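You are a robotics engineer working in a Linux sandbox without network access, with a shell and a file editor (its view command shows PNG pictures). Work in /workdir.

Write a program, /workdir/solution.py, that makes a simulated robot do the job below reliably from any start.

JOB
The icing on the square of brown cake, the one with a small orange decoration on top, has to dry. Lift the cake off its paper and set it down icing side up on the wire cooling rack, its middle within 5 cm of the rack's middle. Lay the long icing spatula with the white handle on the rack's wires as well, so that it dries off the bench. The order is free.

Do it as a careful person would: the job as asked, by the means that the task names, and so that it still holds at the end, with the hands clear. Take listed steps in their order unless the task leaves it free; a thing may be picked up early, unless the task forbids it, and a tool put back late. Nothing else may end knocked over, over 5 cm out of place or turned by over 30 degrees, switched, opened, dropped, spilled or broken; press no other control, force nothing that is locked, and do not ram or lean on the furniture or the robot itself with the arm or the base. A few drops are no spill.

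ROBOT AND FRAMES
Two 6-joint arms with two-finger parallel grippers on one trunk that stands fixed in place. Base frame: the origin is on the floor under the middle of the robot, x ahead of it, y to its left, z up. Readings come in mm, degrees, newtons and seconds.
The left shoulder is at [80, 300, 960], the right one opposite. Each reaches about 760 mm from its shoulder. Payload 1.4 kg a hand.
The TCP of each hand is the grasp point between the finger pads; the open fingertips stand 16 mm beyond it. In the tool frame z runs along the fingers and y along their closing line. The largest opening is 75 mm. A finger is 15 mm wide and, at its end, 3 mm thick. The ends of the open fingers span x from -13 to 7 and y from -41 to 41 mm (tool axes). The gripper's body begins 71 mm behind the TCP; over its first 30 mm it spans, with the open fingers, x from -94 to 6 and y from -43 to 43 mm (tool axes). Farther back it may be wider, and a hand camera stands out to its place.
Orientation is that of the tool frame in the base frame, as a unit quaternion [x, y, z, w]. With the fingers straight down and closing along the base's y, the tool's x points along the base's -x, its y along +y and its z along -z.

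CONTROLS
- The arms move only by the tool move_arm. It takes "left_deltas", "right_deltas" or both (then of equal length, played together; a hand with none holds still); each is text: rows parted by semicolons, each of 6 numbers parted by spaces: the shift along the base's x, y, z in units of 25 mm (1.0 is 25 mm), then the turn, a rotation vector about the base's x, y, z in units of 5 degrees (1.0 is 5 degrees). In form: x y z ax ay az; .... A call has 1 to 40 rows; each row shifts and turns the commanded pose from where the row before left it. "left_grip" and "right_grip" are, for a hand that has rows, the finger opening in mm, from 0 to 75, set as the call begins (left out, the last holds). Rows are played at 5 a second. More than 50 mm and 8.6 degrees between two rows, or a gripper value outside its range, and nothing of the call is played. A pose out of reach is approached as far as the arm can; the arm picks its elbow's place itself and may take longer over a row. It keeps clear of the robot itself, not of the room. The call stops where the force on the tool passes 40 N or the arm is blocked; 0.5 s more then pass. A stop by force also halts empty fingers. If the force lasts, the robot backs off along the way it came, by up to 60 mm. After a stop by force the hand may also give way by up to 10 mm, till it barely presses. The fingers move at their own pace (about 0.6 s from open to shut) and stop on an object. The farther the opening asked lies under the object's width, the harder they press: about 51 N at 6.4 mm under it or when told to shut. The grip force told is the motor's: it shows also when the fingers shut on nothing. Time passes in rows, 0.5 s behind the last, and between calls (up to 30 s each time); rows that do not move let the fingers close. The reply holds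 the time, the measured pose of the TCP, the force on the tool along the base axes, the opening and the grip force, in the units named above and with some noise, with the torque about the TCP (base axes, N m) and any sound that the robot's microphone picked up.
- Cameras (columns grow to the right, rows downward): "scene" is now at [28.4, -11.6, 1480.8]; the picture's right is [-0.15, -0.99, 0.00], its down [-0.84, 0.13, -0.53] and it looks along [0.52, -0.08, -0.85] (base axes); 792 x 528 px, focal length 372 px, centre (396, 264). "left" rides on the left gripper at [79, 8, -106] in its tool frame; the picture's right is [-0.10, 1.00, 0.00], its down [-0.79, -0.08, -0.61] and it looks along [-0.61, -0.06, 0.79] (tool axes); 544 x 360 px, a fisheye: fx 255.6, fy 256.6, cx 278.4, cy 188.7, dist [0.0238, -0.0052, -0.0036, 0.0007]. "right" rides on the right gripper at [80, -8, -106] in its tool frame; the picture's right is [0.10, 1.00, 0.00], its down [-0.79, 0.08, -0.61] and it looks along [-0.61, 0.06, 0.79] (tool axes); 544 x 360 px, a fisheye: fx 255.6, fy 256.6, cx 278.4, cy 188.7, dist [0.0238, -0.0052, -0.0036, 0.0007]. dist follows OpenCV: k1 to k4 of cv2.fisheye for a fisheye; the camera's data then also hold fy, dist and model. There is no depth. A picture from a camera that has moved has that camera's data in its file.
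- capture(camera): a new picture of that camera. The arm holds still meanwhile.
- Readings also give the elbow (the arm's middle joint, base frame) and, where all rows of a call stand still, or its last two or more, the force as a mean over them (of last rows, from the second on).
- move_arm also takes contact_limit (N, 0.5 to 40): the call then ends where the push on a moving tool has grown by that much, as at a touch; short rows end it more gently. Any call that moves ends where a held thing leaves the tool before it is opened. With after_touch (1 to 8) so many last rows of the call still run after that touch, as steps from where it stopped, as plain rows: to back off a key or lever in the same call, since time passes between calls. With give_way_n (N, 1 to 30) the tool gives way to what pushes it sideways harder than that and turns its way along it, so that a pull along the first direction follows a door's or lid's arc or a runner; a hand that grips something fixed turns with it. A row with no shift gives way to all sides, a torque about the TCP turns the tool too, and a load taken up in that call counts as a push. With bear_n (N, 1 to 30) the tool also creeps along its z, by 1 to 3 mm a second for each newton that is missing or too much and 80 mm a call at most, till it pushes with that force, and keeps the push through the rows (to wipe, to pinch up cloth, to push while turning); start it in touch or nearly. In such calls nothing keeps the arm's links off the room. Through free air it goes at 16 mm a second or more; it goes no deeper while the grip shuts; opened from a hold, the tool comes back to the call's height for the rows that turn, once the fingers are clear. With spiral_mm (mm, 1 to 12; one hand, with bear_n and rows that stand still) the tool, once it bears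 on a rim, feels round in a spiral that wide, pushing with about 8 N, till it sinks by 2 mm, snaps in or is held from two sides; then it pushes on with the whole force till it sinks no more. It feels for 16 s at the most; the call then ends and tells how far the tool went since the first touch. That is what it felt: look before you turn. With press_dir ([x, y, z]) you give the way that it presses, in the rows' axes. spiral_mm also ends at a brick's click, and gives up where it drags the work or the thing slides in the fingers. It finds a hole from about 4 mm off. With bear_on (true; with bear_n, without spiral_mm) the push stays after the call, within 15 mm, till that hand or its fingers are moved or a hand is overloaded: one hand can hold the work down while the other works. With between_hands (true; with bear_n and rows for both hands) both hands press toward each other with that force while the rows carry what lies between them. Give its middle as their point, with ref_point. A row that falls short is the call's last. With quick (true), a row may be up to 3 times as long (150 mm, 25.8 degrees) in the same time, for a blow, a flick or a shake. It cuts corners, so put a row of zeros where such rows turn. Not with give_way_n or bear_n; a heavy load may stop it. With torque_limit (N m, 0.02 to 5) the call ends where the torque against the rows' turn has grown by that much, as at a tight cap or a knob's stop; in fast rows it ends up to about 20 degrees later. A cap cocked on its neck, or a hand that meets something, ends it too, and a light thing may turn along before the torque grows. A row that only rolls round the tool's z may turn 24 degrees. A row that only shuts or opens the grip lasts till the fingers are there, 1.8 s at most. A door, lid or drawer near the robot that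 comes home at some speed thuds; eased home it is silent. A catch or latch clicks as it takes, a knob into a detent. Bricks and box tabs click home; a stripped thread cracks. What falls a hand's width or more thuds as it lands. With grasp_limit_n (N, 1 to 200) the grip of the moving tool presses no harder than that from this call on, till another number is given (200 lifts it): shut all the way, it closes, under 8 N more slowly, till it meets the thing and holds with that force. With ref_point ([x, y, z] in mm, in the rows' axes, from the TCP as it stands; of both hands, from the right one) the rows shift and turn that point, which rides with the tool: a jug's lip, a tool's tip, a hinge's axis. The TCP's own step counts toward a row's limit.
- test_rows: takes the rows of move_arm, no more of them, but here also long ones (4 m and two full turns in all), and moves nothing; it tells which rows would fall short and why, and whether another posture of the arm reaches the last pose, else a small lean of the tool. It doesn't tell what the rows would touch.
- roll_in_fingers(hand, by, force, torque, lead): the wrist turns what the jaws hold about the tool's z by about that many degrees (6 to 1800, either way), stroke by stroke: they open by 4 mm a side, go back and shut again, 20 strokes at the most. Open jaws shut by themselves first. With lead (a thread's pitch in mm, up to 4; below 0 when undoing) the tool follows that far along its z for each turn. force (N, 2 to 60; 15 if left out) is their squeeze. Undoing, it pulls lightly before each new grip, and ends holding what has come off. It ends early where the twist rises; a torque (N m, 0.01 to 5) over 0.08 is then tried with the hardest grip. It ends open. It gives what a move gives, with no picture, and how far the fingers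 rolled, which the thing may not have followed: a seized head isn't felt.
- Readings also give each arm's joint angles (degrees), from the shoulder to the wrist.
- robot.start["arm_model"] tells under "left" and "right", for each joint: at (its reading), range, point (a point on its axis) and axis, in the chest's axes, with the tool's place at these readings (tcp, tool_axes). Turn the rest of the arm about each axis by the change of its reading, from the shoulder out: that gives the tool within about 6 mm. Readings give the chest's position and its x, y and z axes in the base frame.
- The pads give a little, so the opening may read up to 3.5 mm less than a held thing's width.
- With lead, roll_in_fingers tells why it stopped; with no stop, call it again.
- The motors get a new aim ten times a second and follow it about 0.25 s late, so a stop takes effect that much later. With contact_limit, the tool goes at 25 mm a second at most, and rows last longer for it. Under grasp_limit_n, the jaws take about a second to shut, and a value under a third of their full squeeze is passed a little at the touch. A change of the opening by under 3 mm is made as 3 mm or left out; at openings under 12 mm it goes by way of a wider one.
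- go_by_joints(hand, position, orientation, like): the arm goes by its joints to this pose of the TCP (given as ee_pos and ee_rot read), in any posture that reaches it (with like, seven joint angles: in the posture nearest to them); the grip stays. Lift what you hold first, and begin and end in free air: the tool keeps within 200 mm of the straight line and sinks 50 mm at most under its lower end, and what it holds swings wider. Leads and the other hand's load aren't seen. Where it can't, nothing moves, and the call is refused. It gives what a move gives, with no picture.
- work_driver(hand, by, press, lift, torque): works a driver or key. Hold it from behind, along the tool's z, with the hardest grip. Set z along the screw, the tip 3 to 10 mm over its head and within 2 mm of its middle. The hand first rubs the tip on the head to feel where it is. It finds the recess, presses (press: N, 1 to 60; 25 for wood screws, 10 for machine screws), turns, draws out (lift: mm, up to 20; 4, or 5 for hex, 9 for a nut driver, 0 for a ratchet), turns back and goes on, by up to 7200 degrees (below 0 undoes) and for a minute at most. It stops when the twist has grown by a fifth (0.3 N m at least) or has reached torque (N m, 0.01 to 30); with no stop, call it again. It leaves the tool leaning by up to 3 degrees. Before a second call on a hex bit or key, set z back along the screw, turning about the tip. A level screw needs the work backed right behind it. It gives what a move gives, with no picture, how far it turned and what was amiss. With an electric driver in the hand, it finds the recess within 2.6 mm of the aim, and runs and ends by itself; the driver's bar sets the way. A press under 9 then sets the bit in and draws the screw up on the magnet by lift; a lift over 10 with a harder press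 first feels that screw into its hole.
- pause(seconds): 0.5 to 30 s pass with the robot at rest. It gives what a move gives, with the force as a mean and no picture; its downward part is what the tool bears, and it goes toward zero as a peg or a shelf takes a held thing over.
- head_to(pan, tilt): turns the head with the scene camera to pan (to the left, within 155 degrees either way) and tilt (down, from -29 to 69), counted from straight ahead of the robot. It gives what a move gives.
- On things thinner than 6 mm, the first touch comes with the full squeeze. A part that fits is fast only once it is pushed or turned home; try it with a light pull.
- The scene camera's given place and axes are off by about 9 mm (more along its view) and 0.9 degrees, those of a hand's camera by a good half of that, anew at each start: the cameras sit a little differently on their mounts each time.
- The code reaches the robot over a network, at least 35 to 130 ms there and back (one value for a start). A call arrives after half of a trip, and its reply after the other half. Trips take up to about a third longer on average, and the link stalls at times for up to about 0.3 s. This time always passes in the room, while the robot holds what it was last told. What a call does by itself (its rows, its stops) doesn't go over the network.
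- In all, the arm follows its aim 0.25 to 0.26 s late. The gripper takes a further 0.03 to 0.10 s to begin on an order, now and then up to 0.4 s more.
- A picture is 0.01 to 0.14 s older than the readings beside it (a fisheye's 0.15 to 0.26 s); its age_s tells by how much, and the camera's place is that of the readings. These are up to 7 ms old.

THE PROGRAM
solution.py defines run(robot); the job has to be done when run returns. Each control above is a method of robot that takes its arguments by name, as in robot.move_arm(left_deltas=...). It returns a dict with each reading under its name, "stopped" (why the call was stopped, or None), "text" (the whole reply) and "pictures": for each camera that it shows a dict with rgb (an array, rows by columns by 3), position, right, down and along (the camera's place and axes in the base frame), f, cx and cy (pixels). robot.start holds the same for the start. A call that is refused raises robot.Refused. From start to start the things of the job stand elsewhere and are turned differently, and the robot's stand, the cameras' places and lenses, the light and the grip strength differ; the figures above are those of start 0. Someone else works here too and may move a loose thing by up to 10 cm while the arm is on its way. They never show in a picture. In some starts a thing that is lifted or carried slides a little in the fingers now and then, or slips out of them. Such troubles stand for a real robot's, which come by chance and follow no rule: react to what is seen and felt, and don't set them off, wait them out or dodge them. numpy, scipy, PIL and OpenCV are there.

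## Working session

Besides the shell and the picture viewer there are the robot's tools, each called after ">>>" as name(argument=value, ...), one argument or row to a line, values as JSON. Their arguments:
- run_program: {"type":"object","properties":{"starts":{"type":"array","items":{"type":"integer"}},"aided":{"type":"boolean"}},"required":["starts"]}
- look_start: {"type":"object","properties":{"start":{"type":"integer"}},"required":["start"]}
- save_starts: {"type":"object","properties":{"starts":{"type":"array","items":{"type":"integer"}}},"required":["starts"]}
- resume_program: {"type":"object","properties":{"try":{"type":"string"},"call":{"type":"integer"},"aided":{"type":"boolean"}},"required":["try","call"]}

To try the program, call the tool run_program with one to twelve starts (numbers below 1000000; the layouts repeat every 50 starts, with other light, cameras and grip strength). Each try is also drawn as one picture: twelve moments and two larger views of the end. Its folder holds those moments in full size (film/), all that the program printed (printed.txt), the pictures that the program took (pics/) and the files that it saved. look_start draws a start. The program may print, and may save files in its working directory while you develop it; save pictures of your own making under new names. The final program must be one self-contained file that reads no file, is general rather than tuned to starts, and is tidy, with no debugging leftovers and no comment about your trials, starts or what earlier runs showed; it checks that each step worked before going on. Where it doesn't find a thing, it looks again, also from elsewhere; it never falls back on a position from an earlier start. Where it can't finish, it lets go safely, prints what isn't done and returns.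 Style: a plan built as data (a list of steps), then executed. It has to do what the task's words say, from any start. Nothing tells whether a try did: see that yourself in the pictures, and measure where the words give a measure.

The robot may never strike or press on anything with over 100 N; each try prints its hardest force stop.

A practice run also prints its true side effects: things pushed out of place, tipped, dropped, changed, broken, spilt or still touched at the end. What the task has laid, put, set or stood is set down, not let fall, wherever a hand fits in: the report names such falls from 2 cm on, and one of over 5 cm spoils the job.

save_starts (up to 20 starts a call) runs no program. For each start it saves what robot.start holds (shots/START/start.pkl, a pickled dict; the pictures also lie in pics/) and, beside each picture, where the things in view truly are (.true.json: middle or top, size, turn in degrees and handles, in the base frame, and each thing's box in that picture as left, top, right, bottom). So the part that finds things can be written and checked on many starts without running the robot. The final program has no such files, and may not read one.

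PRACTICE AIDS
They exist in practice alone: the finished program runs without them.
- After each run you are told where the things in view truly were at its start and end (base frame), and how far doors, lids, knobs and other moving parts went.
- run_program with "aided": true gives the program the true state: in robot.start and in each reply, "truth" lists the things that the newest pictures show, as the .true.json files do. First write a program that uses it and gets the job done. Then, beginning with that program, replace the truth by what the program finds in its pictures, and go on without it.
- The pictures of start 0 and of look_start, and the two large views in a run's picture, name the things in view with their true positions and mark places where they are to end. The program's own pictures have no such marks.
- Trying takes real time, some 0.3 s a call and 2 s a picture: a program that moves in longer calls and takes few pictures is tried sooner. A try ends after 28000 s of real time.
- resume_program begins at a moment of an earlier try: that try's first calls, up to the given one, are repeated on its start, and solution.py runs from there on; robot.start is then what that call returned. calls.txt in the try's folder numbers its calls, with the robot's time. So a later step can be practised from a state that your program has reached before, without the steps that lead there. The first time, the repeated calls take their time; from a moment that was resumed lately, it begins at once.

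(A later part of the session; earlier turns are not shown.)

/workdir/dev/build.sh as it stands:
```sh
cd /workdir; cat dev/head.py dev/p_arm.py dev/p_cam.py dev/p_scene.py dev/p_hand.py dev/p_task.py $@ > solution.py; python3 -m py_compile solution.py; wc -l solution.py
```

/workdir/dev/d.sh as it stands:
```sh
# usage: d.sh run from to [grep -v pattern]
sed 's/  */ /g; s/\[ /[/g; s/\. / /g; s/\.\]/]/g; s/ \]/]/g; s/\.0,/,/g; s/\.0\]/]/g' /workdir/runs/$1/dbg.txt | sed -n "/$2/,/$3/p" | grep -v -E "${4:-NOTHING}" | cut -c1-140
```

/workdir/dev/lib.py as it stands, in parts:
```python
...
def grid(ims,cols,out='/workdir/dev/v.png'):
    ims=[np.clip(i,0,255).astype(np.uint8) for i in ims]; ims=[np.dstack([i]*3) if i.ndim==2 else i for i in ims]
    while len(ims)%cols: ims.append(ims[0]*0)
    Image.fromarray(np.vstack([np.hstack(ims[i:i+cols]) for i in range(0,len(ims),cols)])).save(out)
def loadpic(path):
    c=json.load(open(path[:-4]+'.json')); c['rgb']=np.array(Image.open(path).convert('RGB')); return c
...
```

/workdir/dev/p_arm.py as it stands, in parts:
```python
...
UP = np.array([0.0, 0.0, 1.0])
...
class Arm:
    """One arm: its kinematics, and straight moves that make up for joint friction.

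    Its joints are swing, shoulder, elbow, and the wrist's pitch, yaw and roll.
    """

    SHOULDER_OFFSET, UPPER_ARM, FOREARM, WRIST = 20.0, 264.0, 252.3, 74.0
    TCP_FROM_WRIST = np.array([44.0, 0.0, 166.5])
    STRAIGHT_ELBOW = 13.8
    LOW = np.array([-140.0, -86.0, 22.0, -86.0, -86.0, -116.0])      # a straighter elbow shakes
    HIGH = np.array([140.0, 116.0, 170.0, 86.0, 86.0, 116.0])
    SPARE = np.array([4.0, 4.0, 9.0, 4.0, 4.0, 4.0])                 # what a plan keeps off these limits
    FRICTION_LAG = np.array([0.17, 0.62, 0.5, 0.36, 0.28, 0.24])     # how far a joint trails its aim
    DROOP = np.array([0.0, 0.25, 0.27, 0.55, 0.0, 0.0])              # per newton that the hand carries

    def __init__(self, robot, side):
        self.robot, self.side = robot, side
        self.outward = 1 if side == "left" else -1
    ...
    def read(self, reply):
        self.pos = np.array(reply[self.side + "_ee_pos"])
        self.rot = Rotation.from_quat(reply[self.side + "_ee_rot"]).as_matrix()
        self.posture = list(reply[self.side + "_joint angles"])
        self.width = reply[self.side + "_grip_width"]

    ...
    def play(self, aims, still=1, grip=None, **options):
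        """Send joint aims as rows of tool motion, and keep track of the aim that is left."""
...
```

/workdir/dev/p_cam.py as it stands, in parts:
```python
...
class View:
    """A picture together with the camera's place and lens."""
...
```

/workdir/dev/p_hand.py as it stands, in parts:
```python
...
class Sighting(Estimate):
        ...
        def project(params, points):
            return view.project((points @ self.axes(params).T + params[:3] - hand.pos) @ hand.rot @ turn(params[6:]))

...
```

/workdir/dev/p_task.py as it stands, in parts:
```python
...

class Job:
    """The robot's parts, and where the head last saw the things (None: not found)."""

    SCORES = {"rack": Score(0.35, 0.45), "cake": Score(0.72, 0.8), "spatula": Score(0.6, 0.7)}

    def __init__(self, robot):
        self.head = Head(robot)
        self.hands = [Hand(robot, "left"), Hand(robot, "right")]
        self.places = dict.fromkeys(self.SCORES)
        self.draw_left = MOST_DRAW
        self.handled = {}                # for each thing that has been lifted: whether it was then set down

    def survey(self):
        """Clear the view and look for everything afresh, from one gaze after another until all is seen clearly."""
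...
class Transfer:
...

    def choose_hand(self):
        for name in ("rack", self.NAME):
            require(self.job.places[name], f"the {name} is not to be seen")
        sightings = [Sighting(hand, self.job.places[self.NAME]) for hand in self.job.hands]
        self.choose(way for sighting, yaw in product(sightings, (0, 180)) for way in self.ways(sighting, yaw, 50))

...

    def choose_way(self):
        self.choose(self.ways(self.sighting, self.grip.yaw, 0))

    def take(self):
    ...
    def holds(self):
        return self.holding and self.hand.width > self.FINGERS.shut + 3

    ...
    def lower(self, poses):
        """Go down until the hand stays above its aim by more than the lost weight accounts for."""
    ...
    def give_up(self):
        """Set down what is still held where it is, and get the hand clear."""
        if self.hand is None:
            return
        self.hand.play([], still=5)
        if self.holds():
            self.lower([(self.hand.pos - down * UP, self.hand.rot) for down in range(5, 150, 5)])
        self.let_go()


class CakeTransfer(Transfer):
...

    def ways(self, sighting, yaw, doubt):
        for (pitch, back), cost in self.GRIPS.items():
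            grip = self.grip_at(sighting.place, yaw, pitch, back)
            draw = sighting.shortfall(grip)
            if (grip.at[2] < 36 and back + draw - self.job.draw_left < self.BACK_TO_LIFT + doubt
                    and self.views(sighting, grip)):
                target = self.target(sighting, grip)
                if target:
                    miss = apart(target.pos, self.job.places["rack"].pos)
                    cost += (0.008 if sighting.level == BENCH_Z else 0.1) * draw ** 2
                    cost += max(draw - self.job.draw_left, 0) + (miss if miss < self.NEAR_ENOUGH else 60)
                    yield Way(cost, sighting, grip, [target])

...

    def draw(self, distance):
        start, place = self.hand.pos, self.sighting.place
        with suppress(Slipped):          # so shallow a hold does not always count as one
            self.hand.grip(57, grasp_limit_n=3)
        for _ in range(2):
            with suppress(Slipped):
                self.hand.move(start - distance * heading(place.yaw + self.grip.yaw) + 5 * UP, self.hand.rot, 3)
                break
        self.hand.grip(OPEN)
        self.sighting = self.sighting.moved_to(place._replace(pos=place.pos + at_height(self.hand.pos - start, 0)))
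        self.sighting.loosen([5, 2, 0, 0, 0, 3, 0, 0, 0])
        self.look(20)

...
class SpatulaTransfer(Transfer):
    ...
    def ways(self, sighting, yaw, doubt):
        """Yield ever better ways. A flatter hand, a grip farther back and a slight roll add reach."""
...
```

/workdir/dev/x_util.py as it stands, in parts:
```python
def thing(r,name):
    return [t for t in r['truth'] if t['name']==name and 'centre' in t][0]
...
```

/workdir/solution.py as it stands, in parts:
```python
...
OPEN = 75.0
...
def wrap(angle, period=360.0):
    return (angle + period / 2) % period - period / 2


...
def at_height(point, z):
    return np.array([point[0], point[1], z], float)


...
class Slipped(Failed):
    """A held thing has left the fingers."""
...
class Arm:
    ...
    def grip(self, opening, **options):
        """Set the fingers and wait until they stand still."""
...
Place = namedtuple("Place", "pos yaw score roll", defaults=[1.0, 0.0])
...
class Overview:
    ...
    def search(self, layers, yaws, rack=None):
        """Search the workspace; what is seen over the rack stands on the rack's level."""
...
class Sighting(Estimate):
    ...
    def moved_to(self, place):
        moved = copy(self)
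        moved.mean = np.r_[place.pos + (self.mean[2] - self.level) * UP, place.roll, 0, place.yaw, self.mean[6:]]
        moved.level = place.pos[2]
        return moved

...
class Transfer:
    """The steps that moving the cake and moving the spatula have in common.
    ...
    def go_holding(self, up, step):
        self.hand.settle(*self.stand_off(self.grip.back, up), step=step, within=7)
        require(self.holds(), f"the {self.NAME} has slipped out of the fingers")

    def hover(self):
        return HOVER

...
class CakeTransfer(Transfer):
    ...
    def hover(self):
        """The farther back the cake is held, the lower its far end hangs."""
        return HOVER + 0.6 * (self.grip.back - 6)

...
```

View /workdir/runs/032_start58/film.png

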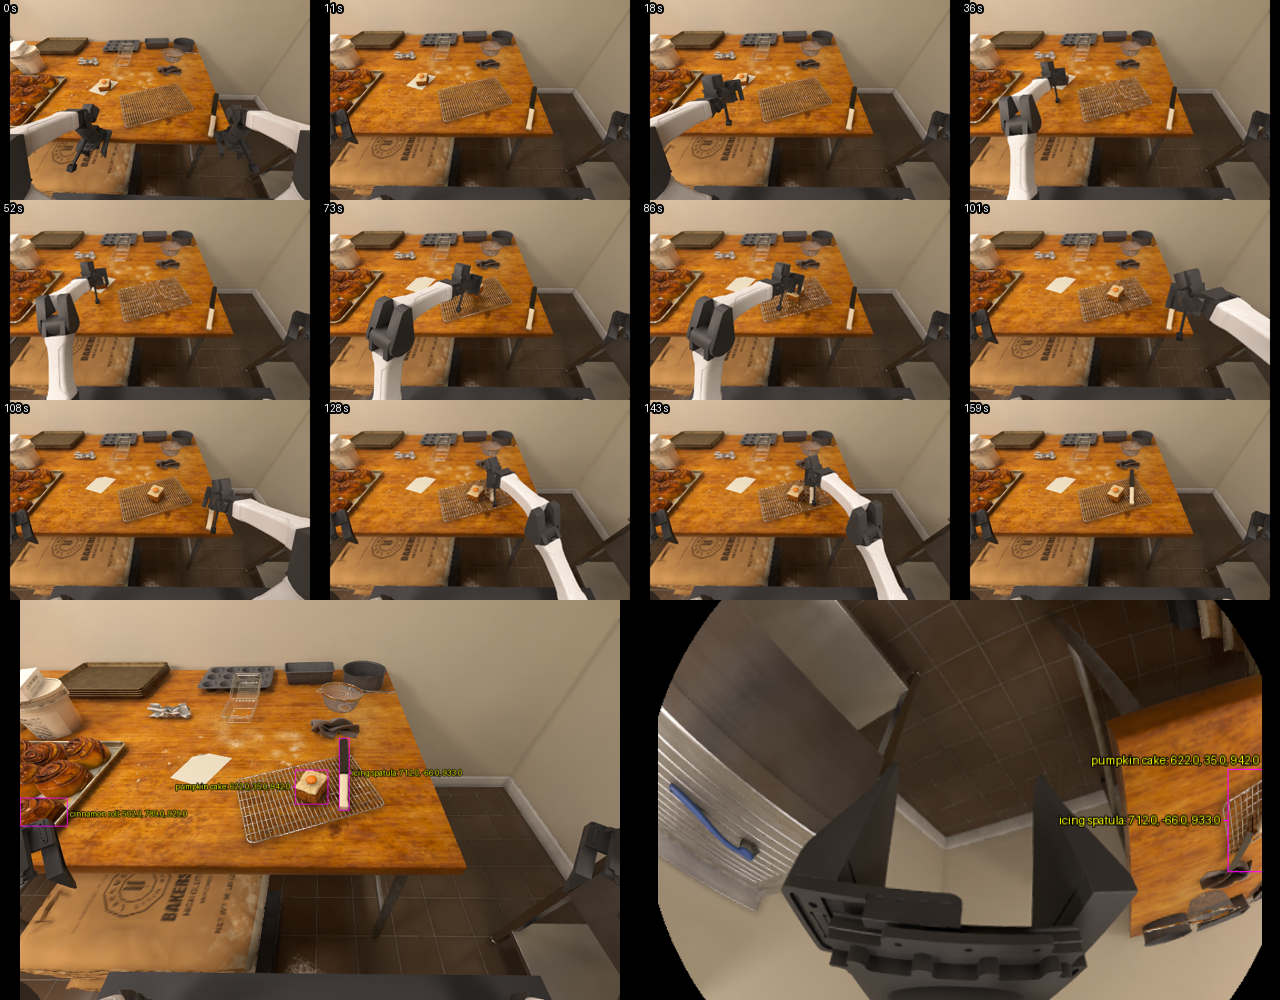

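```bash
cd /workdir; python3 - <<'E'
def edit(p, *pairs):
    s=open(p).read()
    for a,b in pairs:
        assert s.count(a)==1,(p,a,s.count(a))
        s=s.replace(a,b)
    open(p,'w').write(s)
edit('dev/p_task.py',
('''        self.hand.play([], still=5)
        if self.holds():
            self.lower([(self.hand.pos - down * UP, self.hand.rot) for down in range(5, 150, 5)])
''','''        with suppress(Failed):           # a stop on the way down also means that the thing is borne
            self.hand.play([], still=5)
            if self.holds():
                self.lower([(self.hand.pos - down * UP, self.hand.rot) for down in range(5, 150, 5)])
'''),
('''    def choose_hand(self):
''','''    def choose_hand(self):
        """Pick the hand and its side of the thing from the head's view, giving its reach 50 mm of doubt."""
'''),
('''    def choose_way(self):
''','''    def choose_way(self):
        """Settle on the grip and the route, now that the hand has measured the thing."""
'''),
('''    def ways(self, sighting, yaw, doubt):
        for (pitch''','''    def ways(self, sighting, yaw, doubt):
        """Yield a way for each grip that reaches the rack, and the cake after a short draw at most."""
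        for (pitch'''),
('''    def draw(self, distance):
''','''    def draw(self, distance):
        """Slide the cake toward the robot, let go and find it again."""
'''),
('''class Job:
    """The robot's parts, and where the head last saw the things (None: not found)."""
''','''class Job:
    """The robot's parts, and where the head last saw the things (None: not found).

    A thing that has fallen into its place does not count as placed: it is set down anew.
    """
'''))
edit('dev/p_arm.py',("# a straighter elbow shakes","# the elbow always stays a little bent"))
E
sh dev/build.sh; awk 'length>120{print FNR": "length}' solution.py; python3 - <<'E'
import ast,re,collections
s=open('/workdir/solution.py').read(); t=ast.parse(s)
names=set()
for n in ast.walk(t):
    if isinstance(n,(ast.FunctionDef,ast.ClassDef)): names.add(n.name)
    if isinstance(n,ast.Name) and isinstance(n.ctx,ast.Store): names.add(n.id)
    if isinstance(n,ast.Attribute) and isinstance(n.ctx,ast.Store): names.add(n.attr)
    if isinstance(n,ast.alias): names.add(n.asname or n.name)
c=collections.Counter(re.findall(r'\w+',s))
print('unused',[n for n in names if c[n]<2])
print([l for l in s.split('\n') if re.search(r'truth|open\(|pickle|json|start \d|trial',l)])
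E
sed -n '/^# -* the steps/,/^class CakeTransfer/p' solution.py
```

```text
1135 solution.py
unused []
[]
# --------------------------------------------------------------- the steps

Score = namedtuple("Score", "enough sure")
Way = namedtuple("Way", "cost sighting grip route")       # route: the places that a thing passes, to its last
Fingers = namedtuple("Fingers", "open shut squeeze least most")     # least, most: their width on a good hold


class Job:
    """The robot's parts, and where the head last saw the things (None: not found).

    A thing that has fallen into its place does not count as placed: it is set down anew.
    """

    SCORES = {"rack": Score(0.35, 0.45), "cake": Score(0.72, 0.8), "spatula": Score(0.6, 0.7)}

    def __init__(self, robot):
        self.head = Head(robot)
        self.hands = [Hand(robot, "left"), Hand(robot, "right")]
        self.places = dict.fromkeys(self.SCORES)
        self.draw_left = MOST_DRAW
        self.handled = {}                # for each thing that has been lifted: whether it was then set down

    def survey(self):
        """Clear the view and look for everything afresh, from one gaze after another until all is seen clearly."""
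        self.places = dict.fromkeys(self.SCORES)
        for hand in self.hands:
            hand.park()
        to_beat = {name: enough for name, (enough, _) in self.SCORES.items()}
        for gaze in self.head.GAZES:
            overview = self.head.overview(gaze)
            for name in to_beat:
                place = overview.find(name, self.places["rack"])
                if place.score > to_beat[name]:
                    self.places[name], to_beat[name] = place, place.score
            to_beat = {name: score for name, score in to_beat.items() if score < self.SCORES[name].sure}
            if not to_beat:
                break

    def glance(self, *names):
        """Look once, past the working arm. Return the things that are seen clearly, or dimly where they were."""
        overview, seen = self.head.overview(), {}
        for name in names:
            place, before = overview.find(name, self.places["rack"]), self.places[name]
            if place.score > self.SCORES[name].sure:
                seen[name] = self.places[name] = place
            elif before and apart(place.pos, before.pos) < 5:
                seen[name] = before
        return seen

    def floor(self, point):
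        """The height of what lies under a point or close beside it."""
        rack, spatula = self.places["rack"], self.places["spatula"]
        if spatula and outside(spatula, SPATULA_HALF, point) < 25:
            return spatula.pos[2] + SPATULA_HEIGHT
        return RACK_Z if outside(rack, RACK_HALF, point) < 20 else BENCH_Z

    def cake_is_placed(self):
        rack, cake = self.places["rack"], self.places["cake"]
        return bool(rack and cake and self.handled.get("cake", True) and apart(rack.pos, cake.pos) < 42)

    def spatula_is_placed(self):
        rack, cake, spatula = (self.places[name] for name in ("rack", "cake", "spatula"))
        return bool(rack and spatula and self.handled.get("spatula", True)
                    and np.all(spatula_margins(spatula, rack, cake) > (-15, 10, -110, 0, -np.inf)))


def spatula_margins(spatula, rack, cake):
    """How far its butt, heel and tip lie within the rack's rim, and it and the fingers on it from the cake."""
    within = -outside(rack, RACK_HALF, along(spatula, [-SPATULA_HALF[0], 0.0, SPATULA_HALF[0]]))
    if cake is None:
        return np.r_[within, np.inf, np.inf]
    line = np.r_[SPATULA_BALANCE, SPATULA_LINE]
    away = outside(cake, CAKE_HALF, along(spatula, line))
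    return np.r_[within, away.min() - SPATULA_HALF[1], away[0] - FINGER_ROOM]


class Transfer:
    """The steps that moving the cake and moving the spatula have in common.

    A subclass gives the thing's NAME, WEIGHT, edges and their variants(), the VIEWS (back, up)
    from which to measure it, how the FINGERS treat it, and the ways() to move it.
    """

    def __init__(self, job):
        self.job = job
        self.hand = self.sighting = self.grip = self.route = None
        self.holding = False

    def pose(self, back=0.0, up=0.0):
        return self.sighting.tool_pose(self.grip, back, up)

    def stand_off(self, back, up=0.0):
        """The pose `back` mm short of the grip's point, or as near to that as the arm reaches."""
        back -= self.grip.back
        more = self.sighting.shortfall(self.grip, back, up)
        return self.pose(back + (more if np.isfinite(more) else 0.0), up)

    def look(self, span, rivals=None):
        """Take a picture with the hand, and go by the sighting that its pictures bear out best."""
        view = self.hand.view()
        borne_out = [sighting for sighting in rivals or [self.sighting] if sighting.look(view, span)]
        require(borne_out, f"the hand's camera does not show the {self.NAME} where it was")
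        self.sighting = max(borne_out, key=lambda sighting: sighting.score)

    def views(self, sighting, grip):
        return [(back, up) for back, up in self.VIEWS if np.isfinite(sighting.shortfall(grip, back - grip.back, up))]

    def choose(self, ways):
        way = min(ways, key=lambda way: way.cost, default=None)
        require(way, f"no hand can bring the {self.NAME} onto the rack")
        self.hand, self.sighting, self.grip, self.route = way.sighting.hand, way.sighting, way.grip, way.route

    def choose_hand(self):
        """Pick the hand and its side of the thing from the head's view, giving its reach 50 mm of doubt."""
        for name in ("rack", self.NAME):
            require(self.job.places[name], f"the {name} is not to be seen")
        sightings = [Sighting(hand, self.job.places[self.NAME]) for hand in self.job.hands]
        self.choose(way for sighting, yaw in product(sightings, (0, 180)) for way in self.ways(sighting, yaw, 50))

    def measure(self):
        """Find the thing with the hand's camera, and bring the head's view into line with that."""
        first, *others = self.views(self.sighting, self.grip)
        pos, rot = self.stand_off(*first)
        self.hand.move(at_height(pos, TRAVEL_Z), rot, 30)
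        self.hand.settle(pos, rot)
        rivals = [Sighting(self.hand, self.sighting.place, self.edges, variant) for variant in self.variants()]
        rivals[0].score += 0.15          # the first variant is the likeliest
        self.look(60, rivals)
        seen, at_first = self.job.glance(self.NAME), self.sighting.place
        for view in others:
            self.hand.settle(*self.stand_off(*view))
            self.look(20, rivals)
        if seen and apart(at_first.pos, self.sighting.place.pos) < 20:
            self.job.head.learn(seen[self.NAME].pos, self.sighting.place.pos)
        self.job.glance("rack", "cake", "spatula")

    def choose_way(self):
        """Settle on the grip and the route, now that the hand has measured the thing."""
        self.choose(self.ways(self.sighting, self.grip.yaw, 0))

    def take(self):
        self.hand.grip(self.FINGERS.shut, grasp_limit_n=self.FINGERS.squeeze)
        require(self.FINGERS.least < self.hand.width < self.FINGERS.most,
                f"the fingers have not closed on the {self.NAME}")
        self.holding, self.hand.load = True, self.WEIGHT

    def holds(self):
        return self.holding and self.hand.width > self.FINGERS.shut + 3

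    def go_holding(self, up, step):
        self.hand.settle(*self.stand_off(self.grip.back, up), step=step, within=7)
        require(self.holds(), f"the {self.NAME} has slipped out of the fingers")

    def hover(self):
        return HOVER

    def lift(self):
        self.job.handled[self.NAME] = False
        self.go_holding(RACK_Z + self.hover() - self.sighting.level, 5)

    def carry(self):
        for place in self.route:
            self.sighting = self.sighting.moved_to(place)
            self.go_holding(self.hover(), 14)

    def lower(self, poses):
        """Go down until the hand stays above its aim by more than the lost weight accounts for."""
        for pos, rot in poses:
            self.hand.move(pos, rot, 4)
            if self.hand.pos[2] - pos[2] > 4 + 5 * self.WEIGHT:
                self.holding, self.job.handled[self.NAME] = False, True
                return
        raise Failed(f"nothing bears the {self.NAME}")

    def set_down(self):
        self.lower(self.pose(0.0, up) for up in range(0, -50, -4))

    def let_go(self):
        self.hand.relax()
        self.hand.grip(np.clip(self.hand.width, self.FINGERS.open, OPEN))
        self.hand.rise(45.0, 5.0)

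    def give_up(self):
        """Set down what is still held where it is, and get the hand clear."""
        if self.hand is None:
            return
        with suppress(Failed):           # a stop on the way down also means that the thing is borne
            self.hand.play([], still=5)
            if self.holds():
                self.lower([(self.hand.pos - down * UP, self.hand.rot) for down in range(5, 150, 5)])
        self.let_go()


class CakeTransfer(Transfer):
```

```bash
cd /workdir; cp solution.py dev/final_candidate.py; cat > dev/x_drop.py <<'E'

_left = {'spatula': 2, 'cake': 0}
_carry = Transfer.carry
def carry(self):
    rng = np.random.default_rng(int(abs(self.hand.pos[0]) * 1000))
    if not _left[self.NAME]: return _carry(self)
    _left[self.NAME] -= 1
    a, b = self.sighting.place, self.route[0]
    part = rng.uniform(0.45, 1.0)
    self.sighting = self.sighting.moved_to(Place(at_height(a.pos + part * (b.pos - a.pos), b.pos[2]), a.yaw + part * wrap(b.yaw - a.yaw)))
    self.go_holding(self.hover(), 14)
    self.hand.grip(OPEN); self.holding = False
    raise Slipped(f'test drop {part:.2f}')
Transfer.carry = carry
E
sh dev/build.sh dev/x_dbg.py dev/x_drop.py
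```

```text
1198 solution.py
```

>>> run_program(
  starts=[113,116,117,118,119,120,121,122,124,125,129,131],
  aided=true,
)

```text
start 113: the program ran to its end; ended at 473 s after 307 calls; force stops 0; side effects: none; picture: runs/035_start113/film.png
truly, at the start (base frame, mm): pumpkin cake middle [773.0, 253.0, 925.0]; cooling rack top [528.0, -100.0, 918.0], turned -178.0 degrees; icing spatula middle [608.0, -339.0, 915.0], turned 5.0 degrees; cooling rack middle [528.0, -100.0, 909.0], turned -178.0 degrees; flour sack middle [455.0, 440.0, 553.0], turned -90.0 degrees; cinnamon roll middle [502.0, 639.0, 929.0]
truly, at the end (base frame, mm): pumpkin cake middle [548.0, -91.0, 942.0]; cooling rack top [544.0, -96.0, 918.0], turned -175.0 degrees; icing spatula middle [550.0, -251.0, 915.0], turned 4.0 degrees; cinnamon roll middle [502.0, 639.0, 929.0]; cinnamon roll middle [505.0, 783.0, 929.0]
carry: test drop 0.90
carry: test drop 0.61
reach_round: the right hand does not get to its place
reach_round: the right hand does not get to its place
reach_round: the right hand does not get to its place
reach_round: the right hand does not get to its place
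reach_round: the right hand does not get to its place
reach_round: the right hand does not get to its place
reach_round: the right hand does not get to its place
reach_round: the right hand does not get to its place
done: the cake stands icing side up on the middle of the rack
NOT done: the spatula lies on the rack's wires

start 116: the program ran to its end; ended at 227 s after 125 calls; force stops 0; side effects: none; picture: runs/035_start116/film.png
truly, at the start (base frame, mm): pumpkin cake middle [723.0, 353.0, 925.0]; cooling rack top [578.0, 15.0, 918.0], turned -90.0 degrees; icing spatula middle [606.0, -258.0, 915.0], turned -7.0 degrees; cooling rack middle [578.0, 15.0, 909.0], turned -90.0 degrees
truly, at the end (base frame, mm): pumpkin cake middle [588.0, 27.0, 942.0]; cooling rack top [578.0, 15.0, 918.0], turned -90.0 degrees; icing spatula middle [490.0, 0.0, 933.0], turned -89.0 degrees; cinnamon roll middle [452.0, 739.0, 929.0]
carry: test drop 0.98
carry: test drop 0.83
done: the cake stands icing side up on the middle of the rack
done: the spatula lies on the rack's wires

start 117: the program ran to its end; ended at 276 s after 131 calls; force stops 0; side effects: none; picture: runs/035_start117/film.png
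truly, at the start (base frame, mm): pumpkin cake middle [723.0, 353.0, 925.0]; cooling rack top [605.0, 2.0, 918.0], turned -68.0 degrees; icing spatula middle [586.0, -312.0, 915.0], turned 18.0 degrees; cooling rack middle [605.0, 2.0, 909.0], turned -68.0 degrees
truly, at the end (base frame, mm): pumpkin cake middle [593.0, 1.0, 942.0]; icing spatula middle [650.0, -66.0, 933.0], turned 57.0 degrees; cinnamon roll middle [452.0, 739.0, 929.0]; icing crumb middle [636.0, 551.0, 901.0], turned -10.0 degrees
carry: stopped in row 6 (right hand): the held thing left the tool; the commanded pose is now the measured one
carry: test drop 0.56
done: the cake stands icing side up on the middle of the rack
done: the spatula lies on the rack's wires

start 118: the program ran to its end; ended at 419 s after 243 calls; force stops 0; side effects: none; picture: runs/035_start118/film.png
truly, at the start (base frame, mm): pumpkin cake middle [773.0, 303.0, 925.0]; cooling rack top [622.0, 0.0, 918.0], turned 150.0 degrees; icing spatula middle [600.0, -303.0, 915.0], turned 2.0 degrees; flour sack middle [455.0, 490.0, 553.0], turned -90.0 degrees; cooling rack middle [622.0, 0.0, 909.0], turned 150.0 degrees; cinnamon roll middle [502.0, 689.0, 929.0]
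truly, at the end (base frame, mm): pumpkin cake middle [629.0, 5.0, 942.0]; icing spatula middle [590.0, -84.0, 933.0], turned -31.0 degrees; cinnamon roll middle [502.0, 689.0, 929.0]
carry: test drop 0.51
carry: stopped in row 6 (right hand): the held thing left the tool; the commanded pose is now the measured one
reach_round: the right hand does not get to its place
reach_round: the right hand does not get to its place
reach_round: the right hand does not get to its place
take: the fingers have not closed on the spatula
done: the cake stands icing side up on the middle of the rack
done: the spatula lies on the rack's wires

start 119: the program ran to its end; ended at 304 s after 169 calls; force stops 0; side effects: none; picture: runs/035_start119/film.png
truly, at the start (base frame, mm): pumpkin cake middle [773.0, 303.0, 925.0]; cooling rack top [627.0, -11.0, 918.0], turned 5.0 degrees; icing spatula middle [619.0, -330.0, 915.0], turned -10.0 degrees; flour sack middle [455.0, 490.0, 553.0], turned -90.0 degrees; cooling rack middle [627.0, -11.0, 909.0], turned 5.0 degrees; cinnamon roll middle [502.0, 689.0, 929.0]
truly, at the end (base frame, mm): pumpkin cake middle [618.0, -13.0, 942.0]; cooling rack top [629.0, -10.0, 918.0], turned 5.0 degrees; icing spatula middle [642.0, -102.0, 933.0], turned -1.0 degrees; cinnamon roll middle [502.0, 689.0, 929.0]
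carry: test drop 0.56
carry: test drop 0.62
reach_round: the right hand does not get to its place
done: the cake stands icing side up on the middle of the rack
done: the spatula lies on the rack's wires

start 120: the program ran to its end; ended at 259 s after 142 calls; force stops 0; side effects: none; picture: runs/035_start120/film.png
truly, at the start (base frame, mm): pumpkin cake middle [773.0, 353.0, 925.0]; cooling rack top [656.0, 60.0, 918.0], turned -161.0 degrees; icing spatula middle [604.0, -271.0, 915.0], turned -43.0 degrees; cooling rack middle [656.0, 60.0, 909.0], turned -161.0 degrees; flour sack middle [455.0, 540.0, 553.0], turned -90.0 degrees
truly, at the end (base frame, mm): pumpkin cake middle [657.0, 61.0, 942.0]; icing spatula middle [680.0, -31.0, 933.0], turned 19.0 degrees; cinnamon roll middle [502.0, 739.0, 929.0]
carry: test drop 0.66
carry: test drop 0.83
done: the cake stands icing side up on the middle of the rack
done: the spatula lies on the rack's wires

start 121: the program ran to its end; ended at 388 s after 208 calls; force stops 0; side effects: icing spatula was let fall 4 cm into its place; picture: runs/035_start121/film.png
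truly, at the start (base frame, mm): pumpkin cake middle [773.0, 353.0, 925.0]; cooling rack top [617.0, 84.0, 918.0], turned -17.0 degrees; icing spatula middle [695.0, -302.0, 915.0], turned -42.0 degrees; cooling rack middle [617.0, 84.0, 909.0], turned -17.0 degrees; flour sack middle [455.0, 540.0, 553.0], turned -90.0 degrees
truly, at the end (base frame, mm): pumpkin cake middle [622.0, 85.0, 942.0]; icing spatula middle [566.0, -172.0, 914.0], turned -28.0 degrees; cinnamon roll middle [502.0, 739.0, 929.0]
carry: stopped in row 15 (right hand): the held thing left the tool; the commanded pose is now the measured one
carry: test drop 0.73
choose_hand: the spatula is not to be seen
choose_hand: the spatula is not to be seen
choose_hand: the spatula is not to be seen
choose_hand: the spatula is not to be seen
choose_hand: the spatula is not to be seen
choose_hand: the spatula is not to be seen
choose_hand: the spatula is not to be seen
choose_hand: the spatula is not to be seen
done: the cake stands icing side up on the middle of the rack
NOT done: the spatula lies on the rack's wires

start 122: the program ran to its end; ended at 766 s after 331 calls; force stops 4, the hardest at 40 N; side effects: none; picture: runs/035_start122/film.png
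truly, at the start (base frame, mm): pumpkin cake middle [773.0, 303.0, 925.0]; cooling rack top [596.0, -16.0, 918.0], turned -93.0 degrees; icing spatula middle [599.0, -329.0, 915.0], turned 3.0 degrees; cooling rack middle [596.0, -16.0, 909.0], turned -93.0 degrees; flour sack middle [455.0, 490.0, 553.0], turned -90.0 degrees; cinnamon roll middle [502.0, 689.0, 929.0]
truly, at the end (base frame, mm): pumpkin cake middle [606.0, -11.0, 942.0]; cooling rack top [596.0, -16.0, 918.0], turned -93.0 degrees; icing spatula middle [396.0, -89.0, 914.0], turned -114.0 degrees; cinnamon roll middle [502.0, 689.0, 929.0]
lift: stopped in row 7 (right hand): the held thing left the tool; the commanded pose is now the measured one
carry: test drop 0.85
carry: test drop 0.62
carry: stopped in row 6 (left hand): the held thing left the tool; the commanded pose is now the measured one
take: the fingers have not closed on the spatula
measure: stopped in row 18 (left hand): the force on the tool passed its limit at 40 N (the readings are from after the stop); the commanded pose is now the measured one
take: the fingers have not closed on the spatula
measure: stopped in row 12 (left hand): the force on the tool passed its limit at 40 N (the readings are from after the stop); the commanded pose is now the measured one
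give_up: stopped in row 6 (left hand): the force on the tool passed its limit at 40 N (the readings are from after the stop); the commanded pose is now the measured one
take: the fingers have not closed on the spatula
measure: stopped in row 10 (left hand): the force on the tool passed its limit at 40 N (the readings are from after the stop); the commanded pose is now the measured one
done: the cake stands icing side up on the middle of the rack
NOT done: the spatula lies on the rack's wires

start 124: the program ran to its end; ended at 242 s after 169 calls; force stops 0; side effects: icing spatula was let fall 3 cm into its place; picture: runs/035_start124/film.png
truly, at the start (base frame, mm): pumpkin cake middle [773.0, 303.0, 925.0]; cooling rack top [562.0, -51.0, 918.0], turned -100.0 degrees; icing spatula middle [657.0, -295.0, 915.0], turned -2.0 degrees; cooling rack middle [562.0, -51.0, 909.0], turned -100.0 degrees; flour sack middle [455.0, 490.0, 553.0], turned -90.0 degrees; cinnamon roll middle [502.0, 689.0, 929.0]
truly, at the end (base frame, mm): pumpkin cake middle [560.0, -52.0, 942.0]; cooling rack top [562.0, -51.0, 918.0], turned -100.0 degrees; icing spatula middle [649.0, -144.0, 932.0], turned 66.0 degrees; cinnamon roll middle [502.0, 689.0, 929.0]
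carry: test drop 0.70
choose_hand: the spatula is not to be seen
choose_hand: the spatula is not to be seen
choose_hand: the spatula is not to be seen
choose_hand: the spatula is not to be seen
choose_hand: the spatula is not to be seen
choose_hand: the spatula is not to be seen
choose_hand: the spatula is not to be seen
choose_hand: the spatula is not to be seen
choose_hand: the spatula is not to be seen
done: the cake stands icing side up on the middle of the rack
NOT done: the spatula lies on the rack's wires

start 125: the program ran to its end; ended at 245 s after 136 calls; force stops 0; side effects: none; picture: runs/035_start125/film.png
truly, at the start (base frame, mm): pumpkin cake middle [773.0, 253.0, 925.0]; cooling rack top [613.0, -83.0, 918.0], turned 133.0 degrees; icing spatula middle [657.0, -370.0, 915.0], turned -2.0 degrees; cooling rack middle [613.0, -83.0, 909.0], turned 133.0 degrees; flour sack middle [455.0, 440.0, 553.0], turned -90.0 degrees; cinnamon roll middle [502.0, 639.0, 929.0]; icing crumb middle [686.0, 451.0, 901.0], turned -10.0 degrees
truly, at the end (base frame, mm): pumpkin cake middle [605.0, -77.0, 942.0]; cooling rack top [615.0, -81.0, 918.0], turned 134.0 degrees; icing spatula middle [541.0, -132.0, 933.0], turned -44.0 degrees; cinnamon roll middle [502.0, 639.0, 929.0]; cinnamon roll middle [505.0, 783.0, 929.0]
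carry: test drop 0.49
carry: test drop 0.48
done: the cake stands icing side up on the middle of the rack
done: the spatula lies on the rack's wires

start 129: the program ran to its end; ended at 249 s after 125 calls; force stops 0; side effects: none; picture: runs/035_start129/film.png
truly, at the start (base frame, mm): pumpkin cake middle [723.0, 353.0, 925.0]; cooling rack top [650.0, 34.0, 918.0], turned -86.0 degrees; icing spatula middle [610.0, -274.0, 915.0], turned 25.0 degrees; cooling rack middle [650.0, 34.0, 909.0], turned -86.0 degrees; paper square middle [732.0, 371.0, 901.0], its own corners [[684.0, 458.0, 900.0], [640.0, 339.0, 900.0], [787.0, 278.0, 900.0], [790.0, 418.0, 905.0]], 100% lying open
truly, at the end (base frame, mm): pumpkin cake middle [658.0, 38.0, 942.0]; cooling rack top [650.0, 34.0, 918.0], turned -86.0 degrees; icing spatula middle [702.0, -40.0, 933.0], turned 34.0 degrees; cinnamon roll middle [452.0, 739.0, 929.0]
carry: test drop 0.48
carry: test drop 0.91
done: the cake stands icing side up on the middle of the rack
done: the spatula lies on the rack's wires

start 131: the program ran to its end; ended at 269 s after 146 calls; force stops 0; side effects: none; picture: runs/035_start131/film.png
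truly, at the start (base frame, mm): pumpkin cake middle [773.0, 403.0, 925.0]; cooling rack top [667.0, 81.0, 918.0], turned -114.0 degrees; icing spatula middle [583.0, -228.0, 915.0], turned -8.0 degrees; cooling rack middle [667.0, 81.0, 909.0], turned -114.0 degrees
truly, at the end (base frame, mm): pumpkin cake middle [675.0, 87.0, 942.0]; icing spatula middle [678.0, -5.0, 933.0], turned 13.0 degrees; cinnamon roll middle [502.0, 789.0, 929.0]
carry: test drop 0.75
carry: test drop 0.80
done: the cake stands icing side up on the middle of the rack
done: the spatula lies on the rack's wires
```

```bash
cd /workdir; python3 - <<'E'
exec(open('dev/lib.py').read())
ims=[]
for s,p in ((113,(550,-251)),(121,(566,-172)),(122,(396,-89)),(124,(649,-144))):
    fs=sorted(glob.glob(f'runs/035_start{s}/pics/*scene.png'))
    f=fs[-5] if s in(121,124) else fs[-1]
    v=View(loadpic(f)); c=v.project([*p,915]).astype(int)
    ims.append(cv2.resize(v.rgb[c[1]-70:c[1]+70,c[0]-110:c[0]+110],None,fx=3.2,fy=3.2,interpolation=cv2.INTER_CUBIC)); print(f)
grid(ims,2)
E
grep ' spat ' runs/035_start121/dbg.txt | tail -5;  grep ' spat ' runs/035_start124/dbg.txt | tail -5; sh dev/d.sh 035_start122 ^LET_GO ^ZZZ | grep -E "way|^CHOOSE_HAND|STOP|grip \(0" | sed "s/'cake': [^]]*], //; s/, 'rack.*//; s/Grip(at=array//; s/ s1.00//g" | cut -c1-110
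```

```text
runs/035_start113/pics/336_scene.png
runs/035_start121/pics/227_scene.png
runs/035_start122/pics/371_scene.png
runs/035_start124/pics/177_scene.png
   spat [ 575.  -158.5  900. ] -28 s0.53
   spat [398.  -63.5 900. ] 150 s0.55
   spat [ 570. -156.  900.] -28 s0.52
   spat [ 571.5 -160.   900. ] -28 s0.52
   spat [ 579.  -158.5  900. ] -28 s0.53
   spat [ 644.9 -151.3  918. ] 67 s0.57
   spat [ 648.1 -150.6  918. ] 67 s0.58
   spat [ 648.7 -155.1  918. ] 66 s0.55
   spat [ 650.4 -154.3  918. ] 66 s0.54
   spat [ 652.  -152.3  918. ] 65 s0.56
CHOOSE_HAND call 42 {'tula': [599, -329, 915]
 way right ([-54 , 0 , 22.5]), yaw=0, pitch=51, back=0.0) ['[588 -151.6 918] 320', '[607.3 -128.6 918] 320']
 way right ([-54 , 0 , 22.5]), yaw=0, pitch=51, back=0.0) ['[594.5 -154.1 918] 321', '[613.4 -130.8 918] 321']
 grip (0,) 27.3
 STOP stopped in row 7 (right hand): the held thing left the tool; the commanded pose is now the measured one
CHOOSE_HAND call 66 {'tula': [598, -326, 915]
 way right ([-54 , 0 , 22.5]), yaw=0, pitch=51, back=0.0) ['[594.5 -154.1 918] 321', '[613.4 -130.8 918] 321']
 way right ([-54 , 0 , 22.5]), yaw=0, pitch=51, back=0.0) ['[596 -154.1 918] 321', '[614.9 -130.8 918] 321']
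 grip (0,) 27.3
CHOOSE_HAND call 93 {'tula': [596, -188, 933]
 way left ([-54 , 0 , 22.5]), yaw=0, pitch=51, back=0.0) ['[433.4 -20.1 918] 267', '[503.3 -23.8 918] 267']
 way left ([-79 , 0 , 22.5]), yaw=0, pitch=51, back=0.0) ['[433.4 -20.1 918] 267', '[503.3 -23.8 918] 267']
 grip (0,) 26.9
CHOOSE_HAND call 131 {'tula': [348, -92, 915]}
 way left ([-54 , 0 , 22.5]), yaw=0, pitch=44, back=0.0) ['[471.9 -26.2 918] 267', '[501.8 -27.8 918] 267']
 way left ([-54 , 0 , 22.5]), yaw=0, pitch=44, back=0.0) ['[471.9 -26.2 918] 267', '[501.8 -27.8 918] 267']
 grip (0,) 26.9
 STOP stopped in row 6 (left hand): the held thing left the tool; the commanded pose is now the measured one
CHOOSE_HAND call 168 {'tula': [402, -92, 914]
 way left ([-54 , 0 , 22.5]), yaw=0, pitch=44, back=0.0) ['[471.9 -26.2 918] 267', '[501.8 -27.8 918] 267']
 way left ([-54., 0., 18]), yaw=0, pitch=35, back=0.0) ['[472.4 -26.2 918] 267', '[502.3 -27.8 918] 267']
 grip (0,) 16.4
CHOOSE_HAND call 200 {'tula': [396, -90, 914]
 way left ([-54 , 0 , 22.5]), yaw=0, pitch=44, back=0.0) ['[471.9 -26.2 918] 267', '[501.8 -27.8 918] 267']
 STOP stopped in row 18 (left hand): the force on the tool passed its limit at 40 N (the readings are from aft
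CHOOSE_HAND call 222 {'tula': [396, -90, 914]
 way left ([-54 , 0 , 22.5]), yaw=0, pitch=44, back=0.0) ['[471.9 -26.2 918] 267', '[501.8 -27.8 918] 267']
 way left ([-54., 0., 18]), yaw=0, pitch=35, back=0.0) ['[472.4 -26.2 918] 267', '[502.3 -27.8 918] 267']
 grip (0,) 15.4
CHOOSE_HAND call 257 {'tula': [399, -90, 914]
 way left ([-54 , 0 , 22.5]), yaw=0, pitch=44, back=0.0) ['[471.9 -26.2 918] 267', '[501.8 -27.8 918] 267']
 STOP stopped in row 12 (left hand): the force on the tool passed its limit at 40 N (the readings are from aft
 STOP stopped in row 6 (left hand): the force on the tool passed its limit at 40 N (the readings are from afte
CHOOSE_HAND call 278 {'tula': [399, -90, 914]
 way left ([-54 , 0 , 22.5]), yaw=0, pitch=44, back=0.0) ['[471.9 -26.2 918] 267', '[501.8 -27.8 918] 267']
 way left ([-54., 0., 18]), yaw=0, pitch=35, back=0.0) ['[472.4 -26.2 918] 267', '[502.3 -27.8 918] 267']
 grip (0,) 16.1
CHOOSE_HAND call 310 {'tula': [396, -89, 914]
 way left ([-54 , 0 , 22.5]), yaw=0, pitch=44, back=0.0) ['[471.9 -26.2 918] 267', '[501.8 -27.8 918] 267']
 STOP stopped in row 10 (left hand): the force on the tool passed its limit at 40 N (the readings are from aft
```

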